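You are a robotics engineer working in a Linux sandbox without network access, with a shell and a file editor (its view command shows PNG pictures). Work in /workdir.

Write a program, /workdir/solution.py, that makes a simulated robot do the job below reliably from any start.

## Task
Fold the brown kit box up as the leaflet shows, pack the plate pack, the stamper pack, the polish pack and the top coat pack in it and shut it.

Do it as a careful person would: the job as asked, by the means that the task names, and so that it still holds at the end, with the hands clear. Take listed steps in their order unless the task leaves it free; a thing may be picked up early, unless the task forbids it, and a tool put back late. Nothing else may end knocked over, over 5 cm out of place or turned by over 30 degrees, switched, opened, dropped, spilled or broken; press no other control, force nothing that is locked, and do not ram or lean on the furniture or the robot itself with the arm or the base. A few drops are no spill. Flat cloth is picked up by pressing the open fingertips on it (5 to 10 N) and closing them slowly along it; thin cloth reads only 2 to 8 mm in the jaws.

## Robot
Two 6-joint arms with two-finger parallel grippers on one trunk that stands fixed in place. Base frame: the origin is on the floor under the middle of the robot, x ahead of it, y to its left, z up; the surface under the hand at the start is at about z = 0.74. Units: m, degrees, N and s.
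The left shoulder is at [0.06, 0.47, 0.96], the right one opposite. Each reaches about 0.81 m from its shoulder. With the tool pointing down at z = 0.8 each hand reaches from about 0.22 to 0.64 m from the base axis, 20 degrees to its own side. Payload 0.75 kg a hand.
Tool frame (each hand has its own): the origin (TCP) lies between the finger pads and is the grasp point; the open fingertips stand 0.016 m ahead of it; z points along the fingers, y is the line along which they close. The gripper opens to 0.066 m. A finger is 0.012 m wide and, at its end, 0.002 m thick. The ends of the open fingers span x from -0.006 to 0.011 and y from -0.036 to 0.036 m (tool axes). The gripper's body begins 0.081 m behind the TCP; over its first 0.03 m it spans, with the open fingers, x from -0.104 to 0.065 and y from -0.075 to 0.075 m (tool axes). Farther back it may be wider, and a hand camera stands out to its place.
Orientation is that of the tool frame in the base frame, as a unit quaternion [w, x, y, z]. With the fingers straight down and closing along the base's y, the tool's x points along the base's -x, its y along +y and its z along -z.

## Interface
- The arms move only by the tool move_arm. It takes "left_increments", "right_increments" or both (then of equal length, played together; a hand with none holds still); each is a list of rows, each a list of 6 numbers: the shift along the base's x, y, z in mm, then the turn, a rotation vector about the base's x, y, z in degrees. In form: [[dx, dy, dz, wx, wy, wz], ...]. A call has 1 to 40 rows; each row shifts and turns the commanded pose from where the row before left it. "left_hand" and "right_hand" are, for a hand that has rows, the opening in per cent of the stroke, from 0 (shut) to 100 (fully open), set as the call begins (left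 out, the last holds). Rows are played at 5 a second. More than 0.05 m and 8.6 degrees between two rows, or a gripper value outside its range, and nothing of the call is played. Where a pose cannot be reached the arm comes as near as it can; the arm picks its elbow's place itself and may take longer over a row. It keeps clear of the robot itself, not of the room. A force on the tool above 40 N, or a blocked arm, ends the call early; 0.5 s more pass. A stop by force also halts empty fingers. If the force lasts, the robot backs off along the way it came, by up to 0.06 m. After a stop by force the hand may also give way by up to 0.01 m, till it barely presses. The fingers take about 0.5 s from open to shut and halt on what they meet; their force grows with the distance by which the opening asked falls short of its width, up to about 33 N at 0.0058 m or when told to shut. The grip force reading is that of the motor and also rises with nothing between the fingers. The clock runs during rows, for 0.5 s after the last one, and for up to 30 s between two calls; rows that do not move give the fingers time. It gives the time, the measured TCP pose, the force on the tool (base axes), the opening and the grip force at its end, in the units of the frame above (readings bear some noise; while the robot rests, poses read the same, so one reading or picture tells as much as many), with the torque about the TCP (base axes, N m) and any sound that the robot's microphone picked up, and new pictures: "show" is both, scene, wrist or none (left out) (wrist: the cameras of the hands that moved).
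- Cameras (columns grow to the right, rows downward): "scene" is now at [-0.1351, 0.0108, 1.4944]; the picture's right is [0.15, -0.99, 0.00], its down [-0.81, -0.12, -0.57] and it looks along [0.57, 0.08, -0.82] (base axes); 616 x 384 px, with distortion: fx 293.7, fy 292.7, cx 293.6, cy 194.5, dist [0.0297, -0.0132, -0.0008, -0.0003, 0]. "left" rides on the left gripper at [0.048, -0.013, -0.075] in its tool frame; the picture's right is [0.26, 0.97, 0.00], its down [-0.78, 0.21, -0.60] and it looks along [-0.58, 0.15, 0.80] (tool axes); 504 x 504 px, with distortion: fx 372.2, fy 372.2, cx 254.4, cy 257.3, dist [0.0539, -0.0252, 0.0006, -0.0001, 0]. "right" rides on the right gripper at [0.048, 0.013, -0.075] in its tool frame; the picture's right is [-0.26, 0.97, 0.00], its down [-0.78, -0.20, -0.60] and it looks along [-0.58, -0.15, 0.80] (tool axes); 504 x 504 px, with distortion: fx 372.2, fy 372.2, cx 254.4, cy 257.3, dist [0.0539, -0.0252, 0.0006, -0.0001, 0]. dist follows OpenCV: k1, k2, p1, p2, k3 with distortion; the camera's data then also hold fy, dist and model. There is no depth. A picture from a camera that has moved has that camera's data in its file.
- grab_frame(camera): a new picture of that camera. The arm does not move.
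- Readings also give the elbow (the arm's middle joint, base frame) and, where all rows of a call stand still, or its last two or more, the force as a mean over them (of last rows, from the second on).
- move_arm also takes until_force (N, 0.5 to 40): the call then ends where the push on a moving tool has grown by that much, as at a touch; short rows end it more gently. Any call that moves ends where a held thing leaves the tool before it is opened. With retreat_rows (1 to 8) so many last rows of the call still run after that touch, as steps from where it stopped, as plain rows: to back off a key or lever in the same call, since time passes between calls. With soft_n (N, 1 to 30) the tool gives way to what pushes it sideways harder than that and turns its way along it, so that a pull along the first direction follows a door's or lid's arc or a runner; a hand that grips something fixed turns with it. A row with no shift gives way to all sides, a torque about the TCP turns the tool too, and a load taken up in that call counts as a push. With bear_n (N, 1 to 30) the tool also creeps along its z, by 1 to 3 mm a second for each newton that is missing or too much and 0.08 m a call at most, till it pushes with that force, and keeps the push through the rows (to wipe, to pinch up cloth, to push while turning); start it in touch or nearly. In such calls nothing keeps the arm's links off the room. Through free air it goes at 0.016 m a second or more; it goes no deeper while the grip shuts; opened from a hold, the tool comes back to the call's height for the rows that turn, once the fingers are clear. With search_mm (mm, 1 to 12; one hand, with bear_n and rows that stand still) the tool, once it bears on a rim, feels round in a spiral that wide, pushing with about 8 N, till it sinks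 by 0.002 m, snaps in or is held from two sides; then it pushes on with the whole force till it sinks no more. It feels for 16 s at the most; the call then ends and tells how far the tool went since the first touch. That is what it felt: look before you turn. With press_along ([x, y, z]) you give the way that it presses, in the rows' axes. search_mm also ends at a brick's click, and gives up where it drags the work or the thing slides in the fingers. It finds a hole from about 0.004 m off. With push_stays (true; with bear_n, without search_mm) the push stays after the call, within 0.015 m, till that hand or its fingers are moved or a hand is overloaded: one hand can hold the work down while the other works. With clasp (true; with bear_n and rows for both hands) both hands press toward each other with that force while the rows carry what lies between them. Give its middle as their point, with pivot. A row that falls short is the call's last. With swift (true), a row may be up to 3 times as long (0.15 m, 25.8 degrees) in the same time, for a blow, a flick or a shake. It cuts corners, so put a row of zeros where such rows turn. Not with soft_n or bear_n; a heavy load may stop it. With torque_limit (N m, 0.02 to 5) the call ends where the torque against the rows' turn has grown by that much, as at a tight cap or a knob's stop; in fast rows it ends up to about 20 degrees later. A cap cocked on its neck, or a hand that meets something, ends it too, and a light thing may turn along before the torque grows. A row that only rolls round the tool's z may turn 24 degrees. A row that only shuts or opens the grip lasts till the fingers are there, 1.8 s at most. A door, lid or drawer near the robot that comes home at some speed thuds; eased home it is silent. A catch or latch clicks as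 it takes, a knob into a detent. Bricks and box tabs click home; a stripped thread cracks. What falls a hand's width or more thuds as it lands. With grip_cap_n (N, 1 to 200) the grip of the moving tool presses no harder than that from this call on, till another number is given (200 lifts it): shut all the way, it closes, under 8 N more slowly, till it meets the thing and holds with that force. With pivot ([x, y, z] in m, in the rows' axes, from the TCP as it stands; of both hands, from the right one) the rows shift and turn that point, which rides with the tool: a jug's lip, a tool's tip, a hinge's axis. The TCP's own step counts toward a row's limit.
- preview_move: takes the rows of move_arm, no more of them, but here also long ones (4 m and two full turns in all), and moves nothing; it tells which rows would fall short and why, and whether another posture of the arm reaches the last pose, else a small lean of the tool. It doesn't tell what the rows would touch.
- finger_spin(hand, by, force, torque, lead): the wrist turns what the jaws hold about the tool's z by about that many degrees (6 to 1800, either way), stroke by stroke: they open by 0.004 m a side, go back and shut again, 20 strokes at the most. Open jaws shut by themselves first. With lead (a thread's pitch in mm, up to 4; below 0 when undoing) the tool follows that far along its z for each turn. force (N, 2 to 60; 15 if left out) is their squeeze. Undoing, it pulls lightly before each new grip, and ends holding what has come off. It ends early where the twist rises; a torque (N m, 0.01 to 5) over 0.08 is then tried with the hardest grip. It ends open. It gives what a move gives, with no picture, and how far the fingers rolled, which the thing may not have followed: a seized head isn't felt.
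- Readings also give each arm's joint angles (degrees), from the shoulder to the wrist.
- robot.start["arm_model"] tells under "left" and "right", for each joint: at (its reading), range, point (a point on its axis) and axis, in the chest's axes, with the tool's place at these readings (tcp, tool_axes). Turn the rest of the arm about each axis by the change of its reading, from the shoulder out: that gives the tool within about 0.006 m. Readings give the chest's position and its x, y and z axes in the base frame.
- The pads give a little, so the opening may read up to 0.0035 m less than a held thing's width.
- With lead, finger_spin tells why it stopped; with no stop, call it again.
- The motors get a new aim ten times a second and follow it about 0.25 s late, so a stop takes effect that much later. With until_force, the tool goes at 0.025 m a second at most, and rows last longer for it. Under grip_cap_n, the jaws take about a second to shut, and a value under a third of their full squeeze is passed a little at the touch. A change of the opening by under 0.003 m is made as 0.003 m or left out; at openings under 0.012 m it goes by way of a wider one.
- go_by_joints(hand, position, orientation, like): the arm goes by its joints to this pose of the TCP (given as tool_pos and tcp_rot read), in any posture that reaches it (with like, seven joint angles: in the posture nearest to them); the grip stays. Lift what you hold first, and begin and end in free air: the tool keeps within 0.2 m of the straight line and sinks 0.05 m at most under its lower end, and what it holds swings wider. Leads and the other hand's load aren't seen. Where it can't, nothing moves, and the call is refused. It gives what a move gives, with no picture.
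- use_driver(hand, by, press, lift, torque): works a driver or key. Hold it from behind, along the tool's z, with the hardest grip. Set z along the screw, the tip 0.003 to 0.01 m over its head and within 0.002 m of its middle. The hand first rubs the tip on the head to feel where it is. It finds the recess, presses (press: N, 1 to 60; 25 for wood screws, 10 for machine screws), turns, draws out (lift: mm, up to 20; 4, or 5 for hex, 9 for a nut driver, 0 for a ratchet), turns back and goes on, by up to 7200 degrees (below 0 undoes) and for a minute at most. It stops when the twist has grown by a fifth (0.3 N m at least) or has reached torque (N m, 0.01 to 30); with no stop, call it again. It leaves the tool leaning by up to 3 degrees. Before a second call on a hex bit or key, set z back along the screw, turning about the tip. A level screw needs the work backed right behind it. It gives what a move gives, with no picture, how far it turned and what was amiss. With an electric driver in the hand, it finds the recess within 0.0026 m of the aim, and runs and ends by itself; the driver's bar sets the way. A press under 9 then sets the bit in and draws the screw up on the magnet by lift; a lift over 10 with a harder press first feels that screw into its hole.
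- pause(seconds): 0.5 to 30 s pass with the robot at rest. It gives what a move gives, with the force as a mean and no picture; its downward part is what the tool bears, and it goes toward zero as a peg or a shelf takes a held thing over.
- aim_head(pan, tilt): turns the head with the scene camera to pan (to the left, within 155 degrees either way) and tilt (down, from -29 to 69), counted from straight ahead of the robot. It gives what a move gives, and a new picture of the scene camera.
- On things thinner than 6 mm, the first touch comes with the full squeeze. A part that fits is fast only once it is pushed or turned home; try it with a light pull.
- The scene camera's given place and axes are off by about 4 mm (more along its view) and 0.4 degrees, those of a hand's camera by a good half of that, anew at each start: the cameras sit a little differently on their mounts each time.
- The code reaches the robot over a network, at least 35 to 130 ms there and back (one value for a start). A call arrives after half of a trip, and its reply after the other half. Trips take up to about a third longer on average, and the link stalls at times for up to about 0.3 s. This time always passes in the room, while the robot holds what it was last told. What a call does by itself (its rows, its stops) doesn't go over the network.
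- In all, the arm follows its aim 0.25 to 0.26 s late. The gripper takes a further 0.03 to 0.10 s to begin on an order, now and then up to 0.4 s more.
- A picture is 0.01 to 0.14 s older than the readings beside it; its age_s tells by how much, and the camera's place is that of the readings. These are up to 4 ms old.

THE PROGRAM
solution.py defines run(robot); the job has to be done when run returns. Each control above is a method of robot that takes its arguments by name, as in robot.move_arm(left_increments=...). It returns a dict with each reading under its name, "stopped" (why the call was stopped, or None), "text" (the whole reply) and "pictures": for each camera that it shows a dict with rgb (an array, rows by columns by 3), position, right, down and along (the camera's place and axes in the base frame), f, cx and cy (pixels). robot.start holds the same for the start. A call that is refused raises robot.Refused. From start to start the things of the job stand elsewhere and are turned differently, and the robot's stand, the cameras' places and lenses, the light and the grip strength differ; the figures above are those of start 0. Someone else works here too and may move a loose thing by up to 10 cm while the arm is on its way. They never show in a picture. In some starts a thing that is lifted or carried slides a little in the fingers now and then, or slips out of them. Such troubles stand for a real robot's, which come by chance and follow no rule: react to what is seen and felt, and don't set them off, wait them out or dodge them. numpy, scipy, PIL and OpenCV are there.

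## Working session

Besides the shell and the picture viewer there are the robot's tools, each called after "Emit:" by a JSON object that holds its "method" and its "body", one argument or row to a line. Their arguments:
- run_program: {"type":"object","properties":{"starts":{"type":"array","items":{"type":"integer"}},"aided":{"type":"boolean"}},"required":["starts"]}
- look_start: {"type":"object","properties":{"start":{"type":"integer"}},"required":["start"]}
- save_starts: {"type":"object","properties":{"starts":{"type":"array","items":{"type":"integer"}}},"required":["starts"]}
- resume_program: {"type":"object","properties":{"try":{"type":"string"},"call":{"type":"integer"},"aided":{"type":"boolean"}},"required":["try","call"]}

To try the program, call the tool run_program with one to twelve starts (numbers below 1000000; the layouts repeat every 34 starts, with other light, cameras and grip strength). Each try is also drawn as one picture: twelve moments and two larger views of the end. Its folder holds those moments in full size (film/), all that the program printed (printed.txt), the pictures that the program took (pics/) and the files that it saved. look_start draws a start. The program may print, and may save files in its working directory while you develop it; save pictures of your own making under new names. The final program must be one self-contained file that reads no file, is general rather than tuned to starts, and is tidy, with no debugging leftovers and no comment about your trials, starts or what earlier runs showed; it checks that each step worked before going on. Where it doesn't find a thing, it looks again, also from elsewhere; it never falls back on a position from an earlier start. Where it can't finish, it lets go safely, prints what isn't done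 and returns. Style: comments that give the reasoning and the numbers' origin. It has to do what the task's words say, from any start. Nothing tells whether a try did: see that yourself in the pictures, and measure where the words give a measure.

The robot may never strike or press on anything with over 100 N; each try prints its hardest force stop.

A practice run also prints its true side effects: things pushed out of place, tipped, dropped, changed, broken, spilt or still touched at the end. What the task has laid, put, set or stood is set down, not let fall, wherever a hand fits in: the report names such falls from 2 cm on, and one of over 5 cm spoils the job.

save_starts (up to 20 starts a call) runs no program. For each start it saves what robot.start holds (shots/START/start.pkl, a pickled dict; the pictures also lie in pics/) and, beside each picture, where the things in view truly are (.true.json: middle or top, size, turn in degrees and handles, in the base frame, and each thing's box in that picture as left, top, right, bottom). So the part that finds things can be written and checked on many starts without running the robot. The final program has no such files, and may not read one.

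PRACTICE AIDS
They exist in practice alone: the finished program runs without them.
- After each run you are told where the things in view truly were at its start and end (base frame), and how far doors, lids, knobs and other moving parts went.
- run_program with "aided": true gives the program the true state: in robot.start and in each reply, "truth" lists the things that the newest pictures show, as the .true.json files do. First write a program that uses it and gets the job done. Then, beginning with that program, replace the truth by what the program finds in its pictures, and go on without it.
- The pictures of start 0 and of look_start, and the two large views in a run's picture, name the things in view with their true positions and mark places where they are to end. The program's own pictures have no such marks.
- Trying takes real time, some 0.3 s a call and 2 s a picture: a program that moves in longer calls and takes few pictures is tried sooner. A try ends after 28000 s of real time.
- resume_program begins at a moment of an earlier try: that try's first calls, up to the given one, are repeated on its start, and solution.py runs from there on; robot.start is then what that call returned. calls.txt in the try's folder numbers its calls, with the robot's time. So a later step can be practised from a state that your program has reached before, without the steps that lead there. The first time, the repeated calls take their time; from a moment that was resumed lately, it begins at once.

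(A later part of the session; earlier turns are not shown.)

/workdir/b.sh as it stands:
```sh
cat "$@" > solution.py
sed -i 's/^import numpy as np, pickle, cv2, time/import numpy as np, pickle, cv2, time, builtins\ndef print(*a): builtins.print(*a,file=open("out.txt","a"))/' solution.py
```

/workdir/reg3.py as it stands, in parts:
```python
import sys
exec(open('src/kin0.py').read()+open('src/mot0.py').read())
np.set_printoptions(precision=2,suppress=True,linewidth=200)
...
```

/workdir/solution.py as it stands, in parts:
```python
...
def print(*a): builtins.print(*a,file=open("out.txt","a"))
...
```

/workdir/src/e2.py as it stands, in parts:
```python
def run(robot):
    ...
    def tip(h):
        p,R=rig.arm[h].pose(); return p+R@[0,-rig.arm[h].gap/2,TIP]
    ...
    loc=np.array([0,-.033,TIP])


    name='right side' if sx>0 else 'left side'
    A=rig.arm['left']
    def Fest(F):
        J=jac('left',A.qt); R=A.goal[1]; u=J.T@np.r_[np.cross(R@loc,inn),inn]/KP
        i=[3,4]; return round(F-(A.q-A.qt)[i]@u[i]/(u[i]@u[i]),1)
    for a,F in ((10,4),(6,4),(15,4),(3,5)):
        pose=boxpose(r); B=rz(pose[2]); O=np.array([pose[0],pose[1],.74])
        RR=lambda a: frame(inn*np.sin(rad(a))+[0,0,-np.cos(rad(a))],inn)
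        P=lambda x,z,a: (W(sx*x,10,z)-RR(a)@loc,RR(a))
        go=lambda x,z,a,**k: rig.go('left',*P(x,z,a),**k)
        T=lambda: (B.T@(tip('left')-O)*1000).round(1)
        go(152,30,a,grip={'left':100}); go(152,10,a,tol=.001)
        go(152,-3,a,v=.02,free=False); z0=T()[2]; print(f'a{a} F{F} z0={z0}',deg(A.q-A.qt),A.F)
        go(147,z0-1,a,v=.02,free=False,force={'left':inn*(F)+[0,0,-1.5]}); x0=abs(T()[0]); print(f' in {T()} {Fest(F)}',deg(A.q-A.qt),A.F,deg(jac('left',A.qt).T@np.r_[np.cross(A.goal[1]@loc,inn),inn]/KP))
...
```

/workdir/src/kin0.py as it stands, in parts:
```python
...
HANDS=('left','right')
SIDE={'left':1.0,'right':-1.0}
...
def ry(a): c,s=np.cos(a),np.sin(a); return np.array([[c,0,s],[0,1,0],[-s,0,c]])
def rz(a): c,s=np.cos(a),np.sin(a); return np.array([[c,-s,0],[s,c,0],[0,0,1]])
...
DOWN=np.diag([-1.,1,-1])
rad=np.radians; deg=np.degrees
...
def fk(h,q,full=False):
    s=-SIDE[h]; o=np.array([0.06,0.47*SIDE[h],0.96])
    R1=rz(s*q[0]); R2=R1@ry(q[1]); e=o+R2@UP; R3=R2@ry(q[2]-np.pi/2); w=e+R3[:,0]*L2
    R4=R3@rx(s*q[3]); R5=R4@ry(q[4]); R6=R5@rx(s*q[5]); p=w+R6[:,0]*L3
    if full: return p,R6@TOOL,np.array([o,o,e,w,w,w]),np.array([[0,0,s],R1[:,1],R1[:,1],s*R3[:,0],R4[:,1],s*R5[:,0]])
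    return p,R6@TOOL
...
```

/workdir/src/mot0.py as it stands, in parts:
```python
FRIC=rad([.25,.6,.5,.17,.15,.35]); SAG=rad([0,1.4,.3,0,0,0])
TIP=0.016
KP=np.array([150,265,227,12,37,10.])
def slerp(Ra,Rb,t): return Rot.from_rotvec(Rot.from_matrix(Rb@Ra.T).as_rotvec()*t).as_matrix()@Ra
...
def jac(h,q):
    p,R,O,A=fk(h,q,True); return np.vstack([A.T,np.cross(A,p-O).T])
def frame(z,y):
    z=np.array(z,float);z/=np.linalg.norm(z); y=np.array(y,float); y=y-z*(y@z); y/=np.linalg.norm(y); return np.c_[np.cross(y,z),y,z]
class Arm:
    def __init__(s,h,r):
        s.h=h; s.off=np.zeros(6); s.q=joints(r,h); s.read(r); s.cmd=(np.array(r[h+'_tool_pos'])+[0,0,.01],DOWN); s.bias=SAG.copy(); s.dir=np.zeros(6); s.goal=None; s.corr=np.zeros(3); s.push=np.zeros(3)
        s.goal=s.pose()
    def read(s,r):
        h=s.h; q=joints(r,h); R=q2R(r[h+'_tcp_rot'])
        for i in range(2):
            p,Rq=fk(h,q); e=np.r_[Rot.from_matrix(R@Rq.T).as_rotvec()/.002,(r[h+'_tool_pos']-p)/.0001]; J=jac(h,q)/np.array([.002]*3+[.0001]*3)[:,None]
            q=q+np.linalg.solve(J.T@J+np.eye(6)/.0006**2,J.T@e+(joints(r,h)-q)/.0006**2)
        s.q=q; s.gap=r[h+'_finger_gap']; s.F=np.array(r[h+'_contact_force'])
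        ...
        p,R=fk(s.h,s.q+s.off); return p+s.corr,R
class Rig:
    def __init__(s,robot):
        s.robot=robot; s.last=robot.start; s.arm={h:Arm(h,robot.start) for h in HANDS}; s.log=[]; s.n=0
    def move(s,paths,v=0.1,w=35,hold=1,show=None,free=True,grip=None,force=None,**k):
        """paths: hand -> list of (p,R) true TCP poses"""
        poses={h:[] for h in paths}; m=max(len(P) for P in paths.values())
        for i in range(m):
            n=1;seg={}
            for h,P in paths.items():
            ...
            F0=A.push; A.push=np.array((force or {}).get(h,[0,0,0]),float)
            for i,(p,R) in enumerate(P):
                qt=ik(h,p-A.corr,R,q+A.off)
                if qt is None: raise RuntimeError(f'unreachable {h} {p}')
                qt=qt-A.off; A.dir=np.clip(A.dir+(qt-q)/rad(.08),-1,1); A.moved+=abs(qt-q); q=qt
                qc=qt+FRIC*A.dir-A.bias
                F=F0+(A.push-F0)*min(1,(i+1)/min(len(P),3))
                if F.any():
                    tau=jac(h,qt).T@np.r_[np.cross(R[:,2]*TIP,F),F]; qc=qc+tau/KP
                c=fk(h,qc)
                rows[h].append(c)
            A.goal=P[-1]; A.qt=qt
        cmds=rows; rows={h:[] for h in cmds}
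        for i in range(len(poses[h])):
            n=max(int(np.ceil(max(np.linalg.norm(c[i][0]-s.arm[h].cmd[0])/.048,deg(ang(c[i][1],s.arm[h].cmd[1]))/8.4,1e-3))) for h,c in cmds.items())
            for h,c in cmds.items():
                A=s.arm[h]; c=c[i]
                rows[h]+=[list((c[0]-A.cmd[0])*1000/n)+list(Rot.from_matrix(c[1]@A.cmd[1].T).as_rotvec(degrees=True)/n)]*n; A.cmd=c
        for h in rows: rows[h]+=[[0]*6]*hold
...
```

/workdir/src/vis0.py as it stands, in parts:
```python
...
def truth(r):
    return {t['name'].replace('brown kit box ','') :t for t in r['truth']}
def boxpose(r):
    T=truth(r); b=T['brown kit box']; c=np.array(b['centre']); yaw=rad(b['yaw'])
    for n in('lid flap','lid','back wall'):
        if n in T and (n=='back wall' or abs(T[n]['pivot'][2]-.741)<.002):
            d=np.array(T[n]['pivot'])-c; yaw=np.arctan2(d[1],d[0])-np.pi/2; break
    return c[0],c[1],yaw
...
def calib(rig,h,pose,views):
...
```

```bash
cd /workdir
python3 - <<'E'
s=open('src/mot0.py').read()
s=s.replace("KP=np.array([150,265,227,12,37,10.])","KP=np.array([43,265,227,10.4,37.1,10.4])")
s=s.replace("                c=fk(h,qc)\n","                c=fk(h,qc); A.qc=qc\n")
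s=s.replace("np.cross(R[:,2]*TIP,F)","np.cross(R@A.loc,F)")
s=s.replace("s.push=np.zeros(3)\n","s.push=np.zeros(3); s.loc=np.array([0,0,TIP])\n")
s=s.replace("class Rig:",'''    def felt(s):
        """force that the fingertip exerts, from the joints' deflection"""
        J=jac(s.h,s.q+s.off); r=s.pose()[1]@s.loc; M=(J[3:]+np.cross(J[:3].T,r).T).T
        sd=KP*FRIC*[1.5,1.5,1.5,1,1,1]; tau=KP*(s.qc+s.bias-s.q)
        return np.linalg.lstsq(M/sd[:,None],tau/sd,rcond=None)[0]
class Rig:''')
open('src/mot0.py','w').write(s)
s=open('src/e2.py').read()
i=s.index("    for a,F in")
s=s[:i]+'''    A.loc=loc
    for a,F in ((9,2.5),(9,3),(6,2.5),(12,2.5)):
        pose=boxpose(r); B=rz(pose[2]); O=np.array([pose[0],pose[1],.74])
        RR=lambda a: frame(inn*np.sin(rad(a))+[0,0,-np.cos(rad(a))],inn)
        P=lambda x,z,a: (W(sx*x,10,z)-RR(a)@loc,RR(a))
        go=lambda x,z,a,**k: rig.go('left',*P(x,z,a),**k)
        T=lambda: (B.T@(tip('left')-O)*1000).round(1)
        go(152,30,a,grip={'left':100}); go(152,10,a,tol=.001); print('free',B.T@A.felt())
        go(152,-3,a,v=.02,free=False); z0=T()[2]; print(f'a{a} F{F} z0={z0}',deg(A.q-A.qt),B.T@A.felt())
        ff=inn*F
        go(147,z0-2,a,v=.02,free=False,force={'left':ff}); x0=abs(T()[0]); print(f' in {T()}',deg(A.q-A.qt),B.T@A.felt())
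        for z in (-2,-1,0,1,2,3,4,5,6,7,8,10,12,14,16,19,22,25,28):
            e=inn*F-A.felt(); ff=ff+e*[1,1,0]*.8
            r=go(147-max(z,0)**2/104,z0+z,a,v=.02,free=False,force={'left':ff},show='scene',hold=0); an=truth(r)[name]["now"]; print(f' {z} {T()} {B.T@A.felt()} {an} {52*np.sin(rad(an)):.1f}',deg(A.q-A.qt))
            if abs(T()[0])<x0-8-z*z/104: break
        r=go(156,z0+10,a,show='scene'); print(f' rest {truth(r)[name]["now"]}')
        if truth(r)[name]["now"]>.1:
            go(156,50,a); go(135,50,a); go(135,0,a,v=.04,free=False); r=go(135,20,a,show='scene'); print(f' flat {truth(r)[name]["now"]}')
'''
open('src/e2.py','w').write(s)
E
sh b.sh src/kin0.py src/mot0.py src/vis0.py src/e2.py
```

```text
(no output)
```

Emit:
{"method": "run_program", "body": {
  "starts": [8],
  "aided": true
}}

```text
start 8: the program ran to its end; ended at 103 s after 92 calls; force stops 0; side effects: kit box is still touched; picture: runs/013_start8/film.png
truly, at the start (base frame, m): brown kit box middle [0.405, -0.005, 0.741], turned 168.0 degrees; plate pack middle [0.509, -0.352, 0.75], turned -180.0 degrees; brown kit box inside top [0.405, -0.006, 0.742], turned 168.0 degrees; stamper pack middle [0.364, -0.327, 0.755], turned 160.0 degrees; polish pack middle [0.44, 0.286, 0.753], turned 135.0 degrees; top coat pack middle [0.375, 0.421, 0.753], turned -165.0 degrees; brown kit box right front ear middle [0.315, 0.138, 0.741], turned to -0.0 degrees (shut 90.0, open 0.0); brown kit box wall top middle [0.435, 0.141, 0.741], turned to -0.0 degrees (shut 90.0, open 0.0); brown kit box front wall middle [0.43, 0.114, 0.741], turned to -0.0 degrees (shut 90.0, open 0.0); brown kit box inner wall middle [0.441, 0.169, 0.741], turned to -0.0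 degrees (shut 90.0, open 0.0); brown kit box right back ear middle [0.267, -0.099, 0.741], turned to 0.0 degrees (shut 90.0, open 0.0); brown kit box right side middle [0.291, 0.019, 0.741], turned to -0.0 degrees (shut 90.0, open 0.0); brown kit box right lid wing middle [0.251, -0.22, 0.741], turned to 0.0 degrees (shut 90.0, open 0.0); brown kit box back wall middle [0.381, -0.123, 0.741], turned to 0.0 degrees (shut 90.0, open 0.0); brown kit box lid middle [0.358, -0.238, 0.741], turned to -0.0 degrees (shut 90.0, open 0.0); brown kit box left front ear middle [0.544, 0.091, 0.741], turned to 0.0 degrees (shut 90.0, open 0.0)
truly, at the end (base frame, m): brown kit box middle [0.413, -0.009, 0.741], turned 167.0 degrees; plate pack middle [0.508, -0.355, 0.75], turned -177.0 degrees; brown kit box inside top [0.412, -0.01, 0.742], turned 167.0 degrees; stamper pack middle [0.362, -0.33, 0.755], turned 158.0 degrees; top coat pack middle [0.375, 0.421, 0.753], turned -165.0 degrees; brown kit box right side middle [0.299, 0.018, 0.741], turned to 0.0 degrees (shut 90.0, open 0.0); brown kit box back wall middle [0.385, -0.126, 0.741], turned to 0.0 degrees (shut 90.0, open 0.0); brown kit box left side middle [0.527, -0.035, 0.741], turned to 0.0 degrees (shut 90.0, open 0.0); brown kit box right back ear middle [0.272, -0.099, 0.741], turned to 0.0 degrees (shut 90.0, open 0.0); brown kit box left back ear middle [0.499, -0.152, 0.741], turned to 0.1 degrees (shut 90.0, open 0.0); brown kit box right front ear middle [0.327, 0.136, 0.741], turned to 0.0 degrees (shut 90.0, open 0.0); brown kit box front wall middle [0.44, 0.109, 0.741], turned to 0.0 degrees (shut 90.0, open 0.0); brown kit box left front ear middle [0.554, 0.083, 0.741], turned to 0.0 degrees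 (shut 90.0, open 0.0); brown kit box wall top middle [0.447, 0.137, 0.741], turned to -0.0 degrees (shut 90.0, open 0.0); brown kit box lid middle [0.359, -0.24, 0.741], turned to -0.0 degrees (shut 90.0, open 0.0); brown kit box inner wall middle [0.453, 0.164, 0.741], turned to -0.0 degrees (shut 90.0, open 0.0)
truly, parts that move: brown kit box right front ear turns from 90 (shut) to 0 (open) degrees: -0 at the start, -0 to -0 on the way, 0 at the end; brown kit box wall top turns from 90 (shut) to 0 (open) degrees: -0 at the start, -0 to -0 on the way, -0 at the end; brown kit box front wall turns from 90 (shut) to 0 (open) degrees: -0 at the start, -0 to -0 on the way, 0 at the end; brown kit box inner wall turns from 90 (shut) to 0 (open) degrees: -0 at the start, -0 to -0 on the way, -0 at the end; brown kit box right back ear turns from 90 (shut) to 0 (open) degrees: 0 at the start, 0 to 0 on the way, 0 at the end; brown kit box right side turns from 90 (shut) to 0 (open) degrees: -0 at the start, -0 to 9.7 on the way, 0 at the end; brown kit box right lid wing turns from 90 (shut) to 0 (open) degrees: 0 at the start, 0 to 0 on the way, 0 at the end; brown kit box back wall turns from 90 (shut) to 0 (open) degrees: 0 at the start, 0 to 0 on the way, 0 at the end
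```

```bash
cd /workdir && tail -n +7 $(ls -d runs/* | tail -1)/out.txt
```

```text
15 f0  | [0.405, -0.005, 0.741] 168.0 t0 r [-29.   30.3   9.2] [-8.1 -7.4  5.1] [ 0.  -0.4  0.2  0.1  0.2 -0.4] 0.4
17 f  | [0.405, -0.005, 0.741] 168.0 t0 r [-28.7  31.    6.7] [-5.  -1.9 23.8] [ 0.4 -0.2 -0.5 -2.7  1.  -0.2] 0.7
free [ 0.37 -0.25  9.73]
a9 F2.5 z0=2.7 [-0.01 -0.72  0.12  0.33  0.33 -0.4 ] [-1.31  1.15 -6.42]
 in [147.8  11.    2.8] [ 0.47 -0.19 -0.11 -0.85  0.28 -0.29] [-2.28  0.7  -7.34]
 -2 [147.6  11.3   2.8] [ -2.32   0.17 -10.87] -0.0 -0.0 [ 0.48 -0.28  0.1  -0.94 -0.11 -0.18]
 -1 [147.6  11.2   2.8] [-1.9  -0.67 -6.42] 0.0 0.0 [ 0.47 -0.14  0.05 -0.96 -0.1   0.03]
 0 [147.1   9.8   3. ] [-2.48  0.28 -6.4 ] 0.0 0.0 [ 0.39 -0.04  0.03 -1.09  0.08  0.06]
 1 [147.1   9.2   3. ] [-2.42  0.18 -3.13] 0.0 0.0 [ 0.39  0.09  0.   -1.2   0.14  0.09]
 2 [146.9   9.1   2.8] [-1.9  -0.5   1.68] 0.0 0.0 [ 0.39  0.17  0.11 -1.31 -0.17  0.02]
 3 [146.8   8.9   2.7] [-2.09 -0.42  2.78] 0.0 0.0 [ 0.38  0.28  0.14 -1.33 -0.28  0.05]
 4 [146.7   8.4   2.9] [-2.29 -0.05  2.41] 0.1 0.1 [ 0.39  0.38  0.14 -1.44 -0.31 -0.11]
 5 [145.5   7.8   3.1] [-1.95 -0.18  0.43] 0.1 0.1 [ 0.37  0.45  0.17 -1.84 -0.45  0.12]
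 6 [145.3   7.9   3.3] [-2.11 -0.37  1.3 ] 0.1 0.1 [ 0.37  0.54  0.18 -1.86 -0.58  0.16]
 7 [145.2   7.3   3.5] [-2.36 -0.06  1.79] 0.1 0.1 [ 0.34  0.62  0.22 -1.89 -0.58  0.2 ]
 8 [122.8  -2.8  10.3] [ 0.38 -1.17  6.98] 0.0 0.0 [-2.01 -0.06  0.27 -3.12 -1.38 -0.06]
 rest 0.0
free [ 0.43 -0.16 -0.42]
a9 F3 z0=3.0 [ 0.01 -0.54 -0.31  0.09  1.   -0.16] [-2.23  2.71 -8.67]
 in [147.9  11.2   2.8] [ 0.49 -0.16 -0.09 -0.9   0.21  0.03] [-2.61  0.49 -7.02]
 -2 [147.7  10.9   2.8] [ -3.62   1.11 -11.29] 0.0 0.0 [ 0.47 -0.13 -0.17 -0.9   0.31 -0.26]
 -1 [147.1  10.    2.7] [ -2.8    0.09 -14.53] 0.0 0.0 [ 0.48 -0.04 -0.07 -1.31  0.21  0.07]
 0 [147.1   7.2   2.7] [ -3.18   0.88 -14.15] 0.0 0.0 [ 0.47  0.04  0.01 -1.74  0.6   0.09]
 1 [146.8   6.    2.8] [ -2.87   0.23 -11.19] 0.0 0.0 [ 0.46  0.13  0.06 -1.95  0.59 -0.29]
 2 [146.6   4.8   2.8] [ -3.06   0.47 -10.69] 0.0 0.0 [ 0.44  0.23  0.09 -2.17  0.69 -0.25]
 3 [146.4   2.9   2.8] [-3.39  0.74 -7.91] 0.0 0.0 [ 0.31  0.34  0.08 -2.17  0.95 -0.22]
 4 [145.3   2.2   3.3] [ -2.8    0.04 -10.84] 0.0 0.0 [ 0.31  0.42  0.07 -2.58  0.92 -0.19]
 5 [145.    1.8   3.4] [ -2.72  -0.22 -11.  ] 0.0 0.0 [ 0.31  0.51  0.11 -2.71  0.82 -0.15]
 6 [144.9   0.5   3.5] [ -3.15   0.31 -10.52] 0.0 0.0 [ 0.24  0.61  0.12 -2.72  0.98 -0.12]
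 7 [144.7   0.3   3.6] [-2.84 -0.2  -9.83] 0.0 0.0 [ 0.23  0.69  0.15 -2.75  0.87 -0.18]
 8 [112.3 -18.3  10.5] [-0.06  0.49  7.34] 0.0 0.0 [-3.51  0.18 -0.14 -4.28  0.38 -0.43]
 rest 0.0
free [ 0.26 -0.01 -6.87]
a6 F2.5 z0=2.9 [-0.06 -0.76  0.16 -0.04  0.33 -0.09] [ -0.5    1.14 -12.12]
 in [148.1  10.3   2.7] [ 0.39 -0.2  -0.02 -0.66  0.28 -0.39] [-2.4   0.74  2.94]
 -2 [147.9  10.4   2.7] [-3.06  0.97  1.38] 0.0 0.0 [ 0.41 -0.18 -0.08 -0.74  0.3  -0.39]
 -1 [147.8  10.5   2.8] [-2.28 -0.12  0.1 ] -0.0 -0.0 [ 0.44 -0.07 -0.08 -0.89  0.2  -0.08]
 0 [147.7  10.4   2.7] [-2.22 -0.28  1.21] -0.0 -0.0 [ 0.46  0.05 -0.07 -0.98  0.08 -0.06]
 1 [147.7   8.8   2.6] [-1.57 -0.93  8.83] 0.0 0.0 [ 0.46 -0.07  0.41 -1.29 -0.34 -0.05]
 2 [147.6   8.3   3.1] [-2.25 -0.19 13.9 ] 0.6 0.5 [ 0.44  0.04  0.31 -1.4  -0.16  0.08]
 3 [147.5   8.2   3.7] [-2.47  0.09 13.72] 1.4 1.3 [ 0.48  0.13  0.22 -1.49 -0.07  0.1 ]
 4 [147.3   8.2   3.9] [-2.27 -0.34 14.56] 1.5 1.4 [ 0.47  0.21  0.23 -1.51 -0.19  0.12]
 5 [147.2   8.1   4.1] [-2.14 -0.33 15.34] 1.7 1.5 [ 0.49  0.28  0.28 -1.62 -0.32  0.14]
 6 [146.9   8.4   4.7] [-2.19 -0.39 15.95] 2.1 1.9 [ 0.5   0.33  0.27 -1.63 -0.44  0.17]
 7 [146.7   8.2   5.6] [-2.53  0.08 15.54] 3.6 3.3 [ 0.5   0.37  0.22 -1.65 -0.38 -0.  ]
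 8 [146.3   8.3   7.5] [-3.13  0.85 13.14] 5.4 4.9 [ 0.5   0.4  -0.06 -1.68  0.01 -0.08]
 10 [146.1   8.1   9.4] [-2.58 -0.02 13.32] 7.6 6.9 [ 0.51  0.38  0.01 -1.67 -0.08 -0.41]
 12 [145.8   7.7  11.2] [-2.34 -0.08 13.6 ] 9.7 8.8 [ 0.53  0.33  0.16 -1.79 -0.15 -0.14]
 14 [142.6   6.4  13.3] [-1.6  -0.25 11.37] -0.0 -0.0 [ 0.38  0.3   0.19 -2.31 -0.33 -0.05]
 16 [114.1 -10.3  19.7] [-0.87  0.84  5.14] 0.0 0.0 [-2.74  0.17 -0.56 -3.76 -0.23 -0.06]
 rest 0.0
free [-0.54  0.5  -4.86]
a12 F2.5 z0=3.0 [ 0.1  -0.62 -0.15 -0.29  0.7   0.43] [ -1.98   2.07 -11.92]
 in [147.9  12.1   3. ] [ 0.49 -0.27  0.1  -0.84 -0.14  0.33] [ -2.08  -0.41 -11.92]
 -2 [147.7  12.2   3. ] [ -2.79   0.36 -12.78] -0.0 -0.0 [ 0.5  -0.17 -0.09 -0.83  0.07  0.33]
 -1 [147.6  12.1   3. ] [ -2.43  -0.23 -14.73] -0.0 -0.0 [ 0.51 -0.05 -0.09 -0.95 -0.05  0.27]
 0 [147.6  12.    3. ] [ -2.19  -0.36 -13.52] 0.0 0.0 [ 0.51  0.06 -0.08 -0.98 -0.15  0.3 ]
 1 [147.7  12.    2.9] [-1.35 -1.15 -8.33] 0.0 0.0 [ 0.5   0.06  0.17 -1.01 -0.6   0.34]
 2 [147.7  11.1   3. ] [-2.16  0.14 -6.72] 0.1 0.1 [ 0.52  0.18  0.15 -1.23 -0.47  0.38]
 3 [147.5  11.    3.7] [-2.72  0.36 -7.58] 0.8 0.7 [ 0.53  0.29  0.   -1.28 -0.32  0.33]
 4 [147.3  11.    4.5] [-2.89  0.44 -8.52] 0.8 0.7 [ 0.54  0.4  -0.16 -1.31 -0.13  0.37]
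 5 [125.3  -3.5   7.1] [ 0.39 -0.19  3.12] 0.0 0.0 [-2.04  0.24 -0.15 -2.63 -0.57  0.31]
 rest 0.0
```

```bash
cd /workdir && python3 -c "
import pickle,numpy as np
P=pickle.load(open('poses.pkl','rb'))
for k in (P if isinstance(P,dict) else range(len(P))):
    v=P[k]; print(k,np.round(v[0],3),np.round(v[1],3),round(float(np.degrees(v[2]) if abs(v[2])<7 else v[2])%360),end=' | ')
"; cat top.py; cat mont.py
```

```text
0 0.338 0.119 4 | 1 0.481 0.132 167 | 2 0.48 0.026 162 | 3 0.416 0.059 163 | 4 0.409 -0.076 203 | 5 0.418 0.061 143 | 6 0.452 0.07 176 | 7 0.353 0.097 170 | 8 0.405 -0.005 168 | 9 0.486 0.044 183 | 10 0.431 -0.082 175 | 11 0.437 -0.027 179 | 12 0.379 0.074 186 | 13 0.44 0.152 151 | 14 0.462 0.004 165 | 15 0.408 0.076 167 | 16 0.387 0.099 175 | 17 0.437 0.179 141 | 18 0.438 0.108 163 | 19 0.396 0.059 169 | 20 0.464 -0.134 16 | 21 0.429 0.061 165 | 22 0.425 -0.06 151 | 23 0.409 0.009 162 | 24 0.446 0.152 174 | 25 0.443 -0.032 341 | 26 0.44 0.059 158 | 27 0.419 -0.076 18 | 28 0.422 0.161 167 | 29 0.475 0.041 348 | 30 0.403 0.006 164 | 31 0.402 -0.053 170 | 32 0.442 0.111 167 | 33 0.398 -0.009 192 | import numpy as np,cv2,pickle,sys
from ortho import proj
def top(p,z=0.74,res=3):
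    xs=np.arange(1000,50,-res);ys=np.arange(900,-900,-res)
    YY,XX=np.meshgrid(ys,xs)
    uv=proj(p,np.stack([XX/1000,YY/1000,XX*0+z],-1)).astype(np.float32)
    o=cv2.remap(p['rgb'],uv[...,0],uv[...,1],cv2.INTER_LINEAR)[...,::-1].copy()
    for x in range(100,1000,100): r=int((1000-x)/res); o[r,::4]=(0,0,255); cv2.putText(o,str(x),(2,r),0,.35,(0,0,255))
    for y in range(-800,900,200): r=int((900-y)/res); o[::4,r]=(0,0,255); cv2.putText(o,str(y),(r,10),0,.35,(0,0,255))
    return o
if __name__=='__main__':
    ims=[]
    for i in [0,1,2,4,5,7,13,17,20,22,27]:
        o=top(pickle.load(open(f'shots/{i}/start.pkl','rb'))['pictures']['scene']);cv2.putText(o,str(i),(40,40),0,1,(255,0,0));ims.append(o)
    ims.append(top(pickle.load(open(f'shots/3/start.pkl','rb'))['pictures']['scene'],0.893))
    cv2.imwrite('v/a.png',np.vstack([np.hstack(ims[k:k+3]) for k in range(0,12,3)]))
import sys
from PIL import Image, ImageDraw
def mont(files,out,cols=3,scale=1.0,rot=False):
    ims=[Image.open(f).convert('RGB') for f in files]
    if rot: ims=[i.rotate(180) if i.size[0]==i.size[1] else i for i in ims]
    ims=[i.resize((int(i.size[0]*scale),int(i.size[1]*scale)),Image.LANCZOS) for i in ims]
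    W=max(i.size[0] for i in ims);H=max(i.size[1] for i in ims)
    rows=(len(ims)+cols-1)//cols
    m=Image.new('RGB',(W*cols,H*rows))
    for k,(i,f) in enumerate(zip(ims,files)):
        ImageDraw.Draw(i).text((3,3),f.split('/')[-1][:-4],fill=(255,0,0))
        m.paste(i,((k%cols)*W,(k//cols)*H))
    m.save(out)
if __name__=='__main__':
    mont(sys.argv[4:],sys.argv[1],int(sys.argv[2]),float(sys.argv[3]),True)
```

```bash
cd /workdir && cat > src/e3.py <<'E'
UPV=np.array([0,0,1.])
def run(robot):
    rig=Rig(robot); pose=boxpose(robot.start)
    rig.move({h:[(np.array([.33,.33*SIDE[h],.98]),DOWN)] for h in HANDS},v=.2)
    for h in HANDS:
        s=SIDE[h]
        calib(rig,h,pose,[(np.array([.33,.2*s,.95]),rz(-s*rad(a))@ry(rad(10))@DOWN) for a in (20,60)]+[(np.array([.36,.1*s,.88]),rz(-s*rad(40))@ry(rad(-10))@rz(rad(-s*10))@DOWN)])
        rig.go(h,[.33,.33*s,.95],DOWN,v=.2)
    B=rz(pose[2]); O=np.array([pose[0],pose[1],.74]); W=lambda x,y,z=0: O+B@np.array([x,y,z])/1000
    sx=1 if B[0,0]>0 else -1      # far side
    inn=-sx*B[:,0]
    Rr=frame([0.25,.5,-1],[-1,0.3,0])
    rig.go('right',W(0,75,30)-Rr[:,2]*TIP,Rr,grip={'right':0},tol=.002)
    rig.go('right',W(0,75,7)-Rr[:,2]*TIP,Rr,v=.03,free=False)
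    r=rig.go('right',W(0,75,5)-Rr[:,2]*TIP,Rr,v=.03,free=False,force={'right':np.array([0,0,-28])-inn*2},show='scene')
    name='right side' if sx>0 else 'left side'
    A=rig.arm['left']; loc=A.loc=np.array([0,.033,TIP]); yy=-65; beta=25
    def RR(a):
        y=inn*np.cos(rad(a))+UPV*np.sin(rad(a)); z=inn*np.sin(rad(a))-UPV*np.cos(rad(a))
        return frame(z*np.cos(rad(beta))+B[:,1]*np.sin(rad(beta)),-y)
    P=lambda x,z,a: (W(sx*x,yy,z)-RR(a)@loc,RR(a))
    go=lambda x,z,a,**k: rig.go('left',*P(x,z,a),**k)
    def T(): p,R=A.pose(); return (B.T@(p+R@loc-O)*1000*[sx,1,1]).round(1)
    def look():
        nonlocal B,O
        r=robot.grab_frame(camera='scene'); t=truth(r); pose=boxpose(r); B=rz(pose[2]); O=np.array([pose[0],pose[1],.74]); return t[name]['now'] if name in t else np.nan
    def meet(a,F):
        go(153,12,a,tol=.002,grip={'left':100}); go(153,-1,a,v=.03,free=False); z0=T()[2]
        ff=inn*F; go(145,z0-1,a,v=.03,free=False,force={'left':ff})
        for i in range(3):
            e=(inn*F-A.felt())*[1,1,0]
            if np.linalg.norm(e)<.5: break
            ff=ff+e*.8; go(145,z0-1,a,free=False,force={'left':ff},hold=0)
        return z0,ff
    go(153,60,9)
    for V,F in [(v,f) for f in (2,3) for v in (1,2,3)]*2:
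        a=8; z0,ff=meet(a,F); o=f'V{V} F{F} z0={z0} in {T()} {(B.T@A.felt())[:2].round(1)}'
        if V==1:
            for z in range(1,14):
                ff=ff+(inn*F-A.felt())*[.8,.8,0]; go(145,z0+z,a,free=False,force={'left':ff},hold=0)
                if T()[2]>z0+1.8: break
            o+=f' {z} {T()}'; go(152,z0+z,a,free=False)
        elif V==2: rig.move({'left':[P(145,z0+7,a)]},v=.02,free=False,force={'left':ff},hold=0);  o+=f' {T()}'; go(150,z0+11,a,v=.01,free=False)
        else: go(145,z0+12,a,v=.07,free=False,force={'left':ff},hold=0); o+=f' {T()}'; go(152,z0+12,a,free=False)
        an=look(); o+=f' rest {an}'
        if an>.5:
            a=15; z0,ff=meet(a,2.5); o+=f' || z0={z0} in {T()}'
            rig.move({'left':[P(145-z*z/104,z0+z,a+z*.7) for z in (6,12,18)]},v=.03,free=False,force={'left':ff}); o+=f' {T()} {look()}'
            go(160,z0+18,25); an=look(); o+=f' rest {an}'
            if an>.1:
                go(160,50,9); go(132,50,9); go(132,0,9,v=.05,free=False); go(132,20,9); o+=f' flat {look()}'
        print(o,O[:2]*1000)
E
sh b.sh src/kin0.py src/mot0.py src/vis0.py src/e3.py
```

```text
(no output)
```

Emit:
{"method": "run_program", "body": {
  "starts": [16],
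  "aided": true
}}

```text
start 16: the program ran to its end; ended at 323 s after 314 calls; force stops 0; side effects: kit box is still touched; picture: runs/014_start16/film.png
truly, at the start (base frame, m): brown kit box middle [0.387, 0.099, 0.741], turned 175.0 degrees; plate pack middle [0.609, -0.363, 0.749], turned -63.0 degrees; brown kit box inside top [0.387, 0.098, 0.742], turned 175.0 degrees; stamper pack middle [0.349, -0.435, 0.753], turned 3.0 degrees; polish pack middle [0.396, 0.381, 0.753], turned 74.0 degrees; top coat pack middle [0.642, 0.427, 0.753], turned -33.0 degrees; brown kit box lid middle [0.366, -0.138, 0.741], turned to 0.0 degrees (shut 90.0, open 0.0); brown kit box left lid wing middle [0.474, -0.151, 0.741], turned to 0.0 degrees (shut 90.0, open 0.0); brown kit box lid flap middle [0.356, -0.25, 0.741], turned to 0.0 degrees (shut 90.0, open 0.0); brown kit box right lid wing middle [0.258, -0.132, 0.741], turned to 0.0 degrees (shut 90.0, open 0.0); brown kit box back wall middle [0.376, -0.021, 0.741], turned to -0.0 degrees (shut 90.0, open 0.0); brown kit box front wall middle [0.398, 0.219, 0.741], turned to -0.0 degrees (shut 90.0, open 0.0); brown kit box wall top middle [0.4, 0.248, 0.741], turned to -0.0 degrees (shut 90.0, open 0.0); brown kit box left back ear middle [0.493, -0.031, 0.741], turned to 0.0 degrees (shut 90.0, open 0.0); brown kit box right front ear middle [0.282, 0.23, 0.741], turned to -0.0 degrees (shut 90.0, open 0.0); brown kit box inner wall middle [0.403, 0.275, 0.741], turned to -0.0 degrees (shut 90.0, open 0.0)
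truly, at the end (base frame, m): brown kit box middle [0.367, 0.091, 0.741], turned -173.0 degrees; plate pack middle [0.609, -0.363, 0.749], turned -63.0 degrees; brown kit box inside top [0.367, 0.09, 0.742], turned -173.0 degrees; stamper pack middle [0.349, -0.435, 0.753], turned 3.0 degrees; polish pack middle [0.396, 0.381, 0.753], turned 74.0 degrees; top coat pack middle [0.642, 0.427, 0.753], turned -33.0 degrees; brown kit box back wall middle [0.383, -0.029, 0.741], turned to 0.0 degrees (shut 90.0, open 0.0); brown kit box left front ear middle [0.467, 0.226, 0.744], turned to 0.0 degrees (shut 90.0, open 0.0); brown kit box left side middle [0.483, 0.106, 0.744], turned to 7.2 degrees (shut 90.0, open 0.0); brown kit box front wall middle [0.352, 0.211, 0.741], turned to 0.0 degrees (shut 90.0, open 0.0); brown kit box left back ear middle [0.498, -0.013, 0.744], turned to 0.0 degrees (shut 90.0, open 0.0); brown kit box wall top middle [0.348, 0.239, 0.741], turned to -0.0 degrees (shut 90.0, open 0.0); brown kit box right back ear middle [0.267, -0.043, 0.741], turned to 0.0 degrees (shut 90.0, open 0.0); brown kit box inner wall middle [0.345, 0.267, 0.741], turned to -0.0 degrees (shut 90.0, open 0.0); brown kit box right side middle [0.251, 0.076, 0.741], turned to 0.0 degrees (shut 90.0, open 0.0); brown kit box lid middle [0.397, -0.145, 0.741], turned to -0.0 degrees (shut 90.0, open 0.0)
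truly, parts that move: brown kit box lid turns from 90 (shut) to 0 (open) degrees: 0 at the start, 0 to 0 on the way, -0 at the end; brown kit box left lid wing turns from 90 (shut) to 0 (open) degrees: 0 at the start, 0 to 0 on the way, 0 at the end; brown kit box lid flap turns from 90 (shut) to 0 (open) degrees: 0 at the start, 0 to 0 on the way, 0 at the end; brown kit box right lid wing turns from 90 (shut) to 0 (open) degrees: 0 at the start, 0 to 0 on the way, 0 at the end; brown kit box back wall turns from 90 (shut) to 0 (open) degrees: -0 at the start, -0 to -0 on the way, 0 at the end; brown kit box front wall turns from 90 (shut) to 0 (open) degrees: -0 at the start, -0 to -0 on the way, 0 at the end; brown kit box wall top turns from 90 (shut) to 0 (open) degrees: -0 at the start, -0 to -0 on the way, -0 at the end; brown kit box left back ear turns from 90 (shut) to 0 (open) degrees: 0 at the start, 0 to 0 on the way, 0 at the end
```

```bash
cd /workdir && tail -n +1 $(ls -d runs/* | tail -1)/out.txt
```

```text
left off [ 0.2  -2.57  3.18  4.55 -5.11  4.89] res [-0.81  0.33 -0.58] [0.84 0.57 0.73] 0.115945926455672
left off [-0.03 -2.66  3.59  4.6  -5.4   4.74] res [ 0.09  1.56 -1.43] [0.67 0.26 0.46] 0.15099842285434795
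left off [-0.24 -2.58  4.07  4.45 -6.17  4.22] res [ 2.73  3.94 -6.95] [2.21 0.75 0.66] 0.34010958959328363
right off [ 0.31 -0.67  2.35 -1.62 -2.27  2.78] res [-1.31 -0.33 -0.85] [1.82 0.74 1.2 ] 0.29512181186007813
right off [ 0.64 -0.11  1.82 -2.16 -2.12  3.33] res [ 0.58  1.61 -1.48] [1.31 0.56 0.39] 0.17405466344941298
right off [ 1.14  0.37  1.14 -2.59 -1.78  4.2 ] res [-5.49  7.35  4.68] [1.56 0.77 2.52] 0.3009399187800217
V1 F2 z0=7.8 in [146.  -65.    7.7] [2.1 0.3] 4 [144.7 -63.4  10. ] rest 1.1 || z0=8.4 in [146.7 -66.1   8. ] [145.5 -64.5  29.1] 24.7 rest 6.6 flat 5.2 [382.  95.]
V2 F2 z0=7.7 in [145.4 -64.7   7.8] [ 2.1 -0.3] [144.3 -64.5  12.5] rest 8.4 || z0=8.1 in [144.9 -65.1   8.2] [141.2 -62.9  27.6] 30.2 rest 10.5 flat 6.9 [381.  94.]
V3 F2 z0=7.6 in [144.9 -65.3   7.6] [ 2.1 -0.2] [142.7 -65.   15.8] rest 10.3 || z0=8.1 in [144.1 -64.1   8.1] [139.3 -62.4  26.7] 32.0 rest 11.8 flat 7.2 [380.  93.]
V1 F3 z0=7.8 in [143.8 -64.2   8.7] [ 2.6 -0.2] 3 [141.7 -65.8  10.5] rest 11.4 || z0=8.1 in [142.7 -64.2   8.3] [136.7 -63.3  25.7] 32.5 rest 12.1 flat 7.2 [378.  93.]
V2 F3 z0=7.5 in [141.7 -64.9   8. ] [2.2 0.4] [139.6 -65.4  13.5] rest 11.2 || z0=8.0 in [143.2 -63.5   7.8] [138.  -61.1  26.1] 31.5 rest 11.6 flat 7.2 [376.  93.]
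V3 F3 z0=7.6 in [142.9 -64.4   7.4] [ 2.6 -0.3] [140.1 -64.6  17.3] rest 10.6 || z0=7.9 in [143.3 -65.4   7.9] [137.8 -65.   25. ] 30.8 rest 11.4 flat 7.2 [375.  93.]
V1 F2 z0=7.3 in [143.1 -66.2   7.5] [1.5 0. ] 7 [139.4 -69.    9.9] rest 11.4 || z0=7.9 in [142.1 -66.    8.1] [136.  -64.   25.5] 31.4 rest 11.5 flat 7.2 [373.  92.]
V2 F2 z0=7.4 in [143.1 -64.1   7.2] [ 1.9 -0.4] [142.  -64.7  11.6] rest 11.4 || z0=7.6 in [141.8 -65.3   8. ] [135.  -65.8  23.2] 30.5 rest 11.1 flat 7.2 [372.  92.]
V3 F2 z0=7.4 in [143.4 -64.1   7.8] [ 1.6 -0.3] [140.4 -64.7  16.8] rest 10.7 || z0=7.9 in [141.9 -65.3   7.9] [136.2 -62.9  26. ] 31.2 rest 11.3 flat 7.2 [372.  92.]
V1 F3 z0=7.3 in [141.4 -65.3   7.5] [ 2.6 -0.7] 3 [139.9 -66.    9.5] rest 10.2 || z0=7.7 in [142.3 -66.2   7.8] [135.8 -66.8  23. ] 29.7 rest 10.9 flat 7.2 [370.  91.]
V2 F3 z0=7.3 in [142.  -65.5   7.4] [ 1.9 -0. ] [139.9 -66.4  11.9] rest 11.3 || z0=7.2 in [141.6 -66.7   7.9] [134.3 -69.1  21.6] 29.6 rest 10.9 flat 7.1 [368.  91.]
V3 F3 z0=7.2 in [143.1 -64.7   7.1] [ 2.6 -0.5] [139.6 -66.4  16.6] rest 10.6 || z0=7.5 in [142.1 -64.2   7.7] [135.6 -62.6  25.5] 31.0 rest 10.8 flat 7.2 [367.  91.]
```

```bash
cd /workdir
python3 - <<'E'
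s=open('src/e3.py').read()
i=s.index("    for V,F in")
s=s[:i]+'''    for k in range(6):
        F=2;a=8; z0,ff=meet(a,F); x0=T()[0]
        for z in range(1,14):
            ff=ff+(inn*F-A.felt())*[.8,.8,0]; go(145,z0+z,a,free=False,force={'left':ff},hold=0)
            if T()[2]>z0+1.8: break
        go(152,z0+z,a,free=False); an=look(); print('stage1',an)
        if an>.5: break
    a=15; z0,ff=meet(a,2.5)
    rig.move({'left':[P(145-z*z/104,z0+z,a+z*.7) for z in (6,12,18)]},v=.03,free=False,force={'left':ff}); print('stage2',look())
    arc=lambda t,r=40: P(x0-52+r*np.cos(rad(t)),z0+r*np.sin(rad(t)),np.interp(t,[60,120],[28,15]))
    at=25
    for t,w in ((45,0),(60,0),(90,0),(90,0),(90,10),(105,0),(120,0),(135,0),(150,0),(165,0),(178,0)):
        rig.move({'left':[arc(u) for u in np.linspace(at,t,8)]},v=.08,free=False)
        if w: robot.pause(seconds=w)
        o=f'{t} {look()} felt {(B.T@A.felt()).round(1)}'; at=max(t-90,5)
        rig.move({'left':[arc(u) for u in np.linspace(t,at,8)]},v=.08,free=False); o+=f' rest {look()} {(B.T@A.felt()).round(1)}'
        if t in(90,178): robot.pause(seconds=10); o+=f' later {look()}'
        print(o,O[:2]*1000)
'''
open('src/e4.py','w').write(s)
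E
sh b.sh src/kin0.py src/mot0.py src/vis0.py src/e4.py
```

```text
(no output)
```

Emit:
{"method": "run_program", "body": {
  "starts": [16],
  "aided": true
}}

```text
start 16: the program ran to its end; ended at 162 s after 92 calls; force stops 0; side effects: kit box is still touched; kit box left side is still touched; picture: runs/015_start16/film.png
truly, at the start (base frame, m): brown kit box middle [0.387, 0.099, 0.741], turned 175.0 degrees; plate pack middle [0.609, -0.363, 0.749], turned -63.0 degrees; brown kit box inside top [0.387, 0.098, 0.742], turned 175.0 degrees; stamper pack middle [0.349, -0.435, 0.753], turned 3.0 degrees; polish pack middle [0.396, 0.381, 0.753], turned 74.0 degrees; top coat pack middle [0.642, 0.427, 0.753], turned -33.0 degrees; brown kit box lid middle [0.366, -0.138, 0.741], turned to 0.0 degrees (shut 90.0, open 0.0); brown kit box left lid wing middle [0.474, -0.151, 0.741], turned to 0.0 degrees (shut 90.0, open 0.0); brown kit box lid flap middle [0.356, -0.25, 0.741], turned to 0.0 degrees (shut 90.0, open 0.0); brown kit box right lid wing middle [0.258, -0.132, 0.741], turned to 0.0 degrees (shut 90.0, open 0.0); brown kit box back wall middle [0.376, -0.021, 0.741], turned to -0.0 degrees (shut 90.0, open 0.0); brown kit box front wall middle [0.398, 0.219, 0.741], turned to -0.0 degrees (shut 90.0, open 0.0); brown kit box wall top middle [0.4, 0.248, 0.741], turned to -0.0 degrees (shut 90.0, open 0.0); brown kit box left back ear middle [0.493, -0.031, 0.741], turned to 0.0 degrees (shut 90.0, open 0.0); brown kit box right front ear middle [0.282, 0.23, 0.741], turned to -0.0 degrees (shut 90.0, open 0.0); brown kit box inner wall middle [0.403, 0.275, 0.741], turned to -0.0 degrees (shut 90.0, open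 0.0)
truly, at the end (base frame, m): brown kit box middle [0.379, 0.093, 0.741], turned -180.0 degrees; plate pack middle [0.609, -0.363, 0.749], turned -63.0 degrees; brown kit box inside top [0.379, 0.091, 0.742], turned -180.0 degrees; stamper pack middle [0.349, -0.435, 0.753], turned 3.0 degrees; polish pack middle [0.396, 0.381, 0.753], turned 74.0 degrees; top coat pack middle [0.642, 0.427, 0.753], turned -33.0 degrees; brown kit box back wall middle [0.38, -0.028, 0.741], turned to 0.0 degrees (shut 90.0, open 0.0); brown kit box left front ear middle [0.475, 0.215, 0.766], turned to -6.5 degrees (shut 90.0, open 0.0); brown kit box left side middle [0.472, 0.093, 0.767], turned to 84.6 degrees (shut 90.0, open 0.0); brown kit box left back ear middle [0.476, -0.027, 0.766], turned to -6.5 degrees (shut 90.0, open 0.0); brown kit box front wall middle [0.378, 0.213, 0.741], turned to 0.0 degrees (shut 90.0, open 0.0); brown kit box wall top middle [0.378, 0.242, 0.741], turned to -0.0 degrees (shut 90.0, open 0.0); brown kit box right back ear middle [0.263, -0.028, 0.742], turned to 1.3 degrees (shut 90.0, open 0.0); brown kit box inner wall middle [0.378, 0.27, 0.741], turned to -0.0 degrees (shut 90.0, open 0.0); brown kit box right side middle [0.262, 0.092, 0.741], turned to 0.1 degrees (shut 90.0, open 0.0); brown kit box lid middle [0.38, -0.145, 0.741], turned to -0.0 degrees (shut 90.0, open 0.0)
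truly, parts that move: brown kit box lid turns from 90 (shut) to 0 (open) degrees: 0 at the start, 0 to 0 on the way, -0 at the end; brown kit box left lid wing turns from 90 (shut) to 0 (open) degrees: 0 at the start, 0 to 0 on the way, 0 at the end; brown kit box lid flap turns from 90 (shut) to 0 (open) degrees: 0 at the start, 0 to 0 on the way, 0 at the end; brown kit box right lid wing turns from 90 (shut) to 0 (open) degrees: 0 at the start, 0 to 0 on the way, 0 at the end; brown kit box back wall turns from 90 (shut) to 0 (open) degrees: -0 at the start, -0 to 2.4 on the way, 0 at the end; brown kit box front wall turns from 90 (shut) to 0 (open) degrees: -0 at the start, -0 to 0.1 on the way, 0 at the end; brown kit box wall top turns from 90 (shut) to 0 (open) degrees: -0 at the start, -0 to -0 on the way, -0 at the end; brown kit box left back ear turns from 90 (shut) to 0 (open) degrees: 0 at the start, -16.5 to 0.9 on the way, -6.5 at the end
```

```bash
cd /workdir && tail -n +7 $(ls -d runs/* | tail -1)/out.txt
```

```text
stage1 1.0
stage2 23.9
45 36.6 felt [ 1.1  0.5 -0.4] rest 22.6 [-0.5  0.4 -0.2] [379.  95.]
60 57.6 felt [1.  0.1 0.3] rest 26.9 [-1.2  0.5 -0.6] [379.  95.]
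90 83.4 felt [ 1.2  0.3 -0.6] rest 40.2 [-0.5 -0.2  0.2] later 40.2 [379.  94.]
90 84.7 felt [ 1.1  0.5 -1.3] rest 43.0 [-0.9  0.3 -0.4] later 43.0 [379.  94.]
90 84.6 felt [ 0.4  1.  -2.2] rest 48.4 [-0.9  0.2 -0.3] later 48.4 [379.  93.]
105 96.9 felt [ 0.6  1.  -1.1] rest 51.7 [ 0.9 -0.9  0.8] [379.  93.]
120 108.4 felt [ 1.8  0.6 -1.2] rest 56.0 [ 1.2 -1.2  1.7] [379.  93.]
135 121.2 felt [ 0.5  1.6 -3.6] rest 62.0 [ 0.1 -0.4 -0.1] [379.  93.]
150 138.3 felt [ 0.7  1.3 -3.3] rest 70.8 [ 0.1 -0.6  1.3] [379.  93.]
165 143.0 felt [ 1.   1.2 -3.5] rest 77.1 [ 0.6 -0.7  0.8] [379.  93.]
178 146.7 felt [ 1.1  1.2 -4.2] rest 86.3 [ 0.7 -1.   1.6] later 84.6 [379.  93.]
```

```bash
cd /workdir
python3 mont.py v/a.png 3 0.85 shots/{1,4,7,12,16,17,22,27,33}/pics/000_scene.png; cat ortho.py | head -30
```

```text
import numpy as np,cv2,pickle
def proj(p,P):
    d=P-p['position']; x=d@p['right']; y=d@p['down']; z=d@p['along']
    x=x/z;y=y/z;k1,k2,p1,p2,k3=p['dist'];r2=x*x+y*y;s=1+k1*r2+k2*r2*r2+k3*r2**3
    return np.stack([p['cx']+p['f']*(x*s+2*p1*x*y+p2*(r2+2*x*x)),p['cy']+p['fy']*(y*s+p1*(r2+2*y*y)+2*p2*x*y)],-1)
if __name__=='__main__':
    Y=pickle.load(open('poses.pkl','rb'))
    xs=np.arange(-170,170,.5);ys=np.arange(-230,410,.5)
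    YY,XX=np.meshgrid(ys,xs)
    ims=[]
    for i in range(34):
        s=pickle.load(open(f'shots/{i}/start.pkl','rb'));p=s['pictures']['scene']
        cx,cy,a=Y[i]
        P=np.stack([cx+(XX*np.cos(a)-YY*np.sin(a))/1000,cy+(XX*np.sin(a)+YY*np.cos(a))/1000,XX*0+.7415],-1)
        uv=proj(p,P).astype(np.float32)
        im=cv2.remap(p['rgb'],uv[...,0],uv[...,1],cv2.INTER_CUBIC).astype(np.float32)
        im/=np.median(im[240:440,360:560].reshape(-1,3),0)
        ims.append(im)
    ref=ims[1][...,1]; al=[]
    for it in range(2):
        al=[]
        for im in ims:
            W=np.eye(2,3,dtype=np.float32)
            try:
                _,W=cv2.findTransformECC(np.clip(ref,.7,1.5),np.clip(im[...,1],.7,1.5),W,cv2.MOTION_AFFINE,(3,50,1e-4),None,5)
                al.append(cv2.warpAffine(im,W,im.shape[1::-1],flags=cv2.WARP_INVERSE_MAP|cv2.INTER_LINEAR))
            except Exception as e: pass
        m=np.median(al,0); ref=m[...,1].astype(np.float32)
    o=np.clip(m*[150,120,85],0,255).astype(np.uint8)[...,::-1].copy()
    for y in range(-200,400,50): cv2.line(o,(int((y+230)*2),0),(int((y+230)*2),12),(0,0,255));cv2.putText(o,str(y),(int((y+230)*2),24),0,.4,(0,0,255))
```

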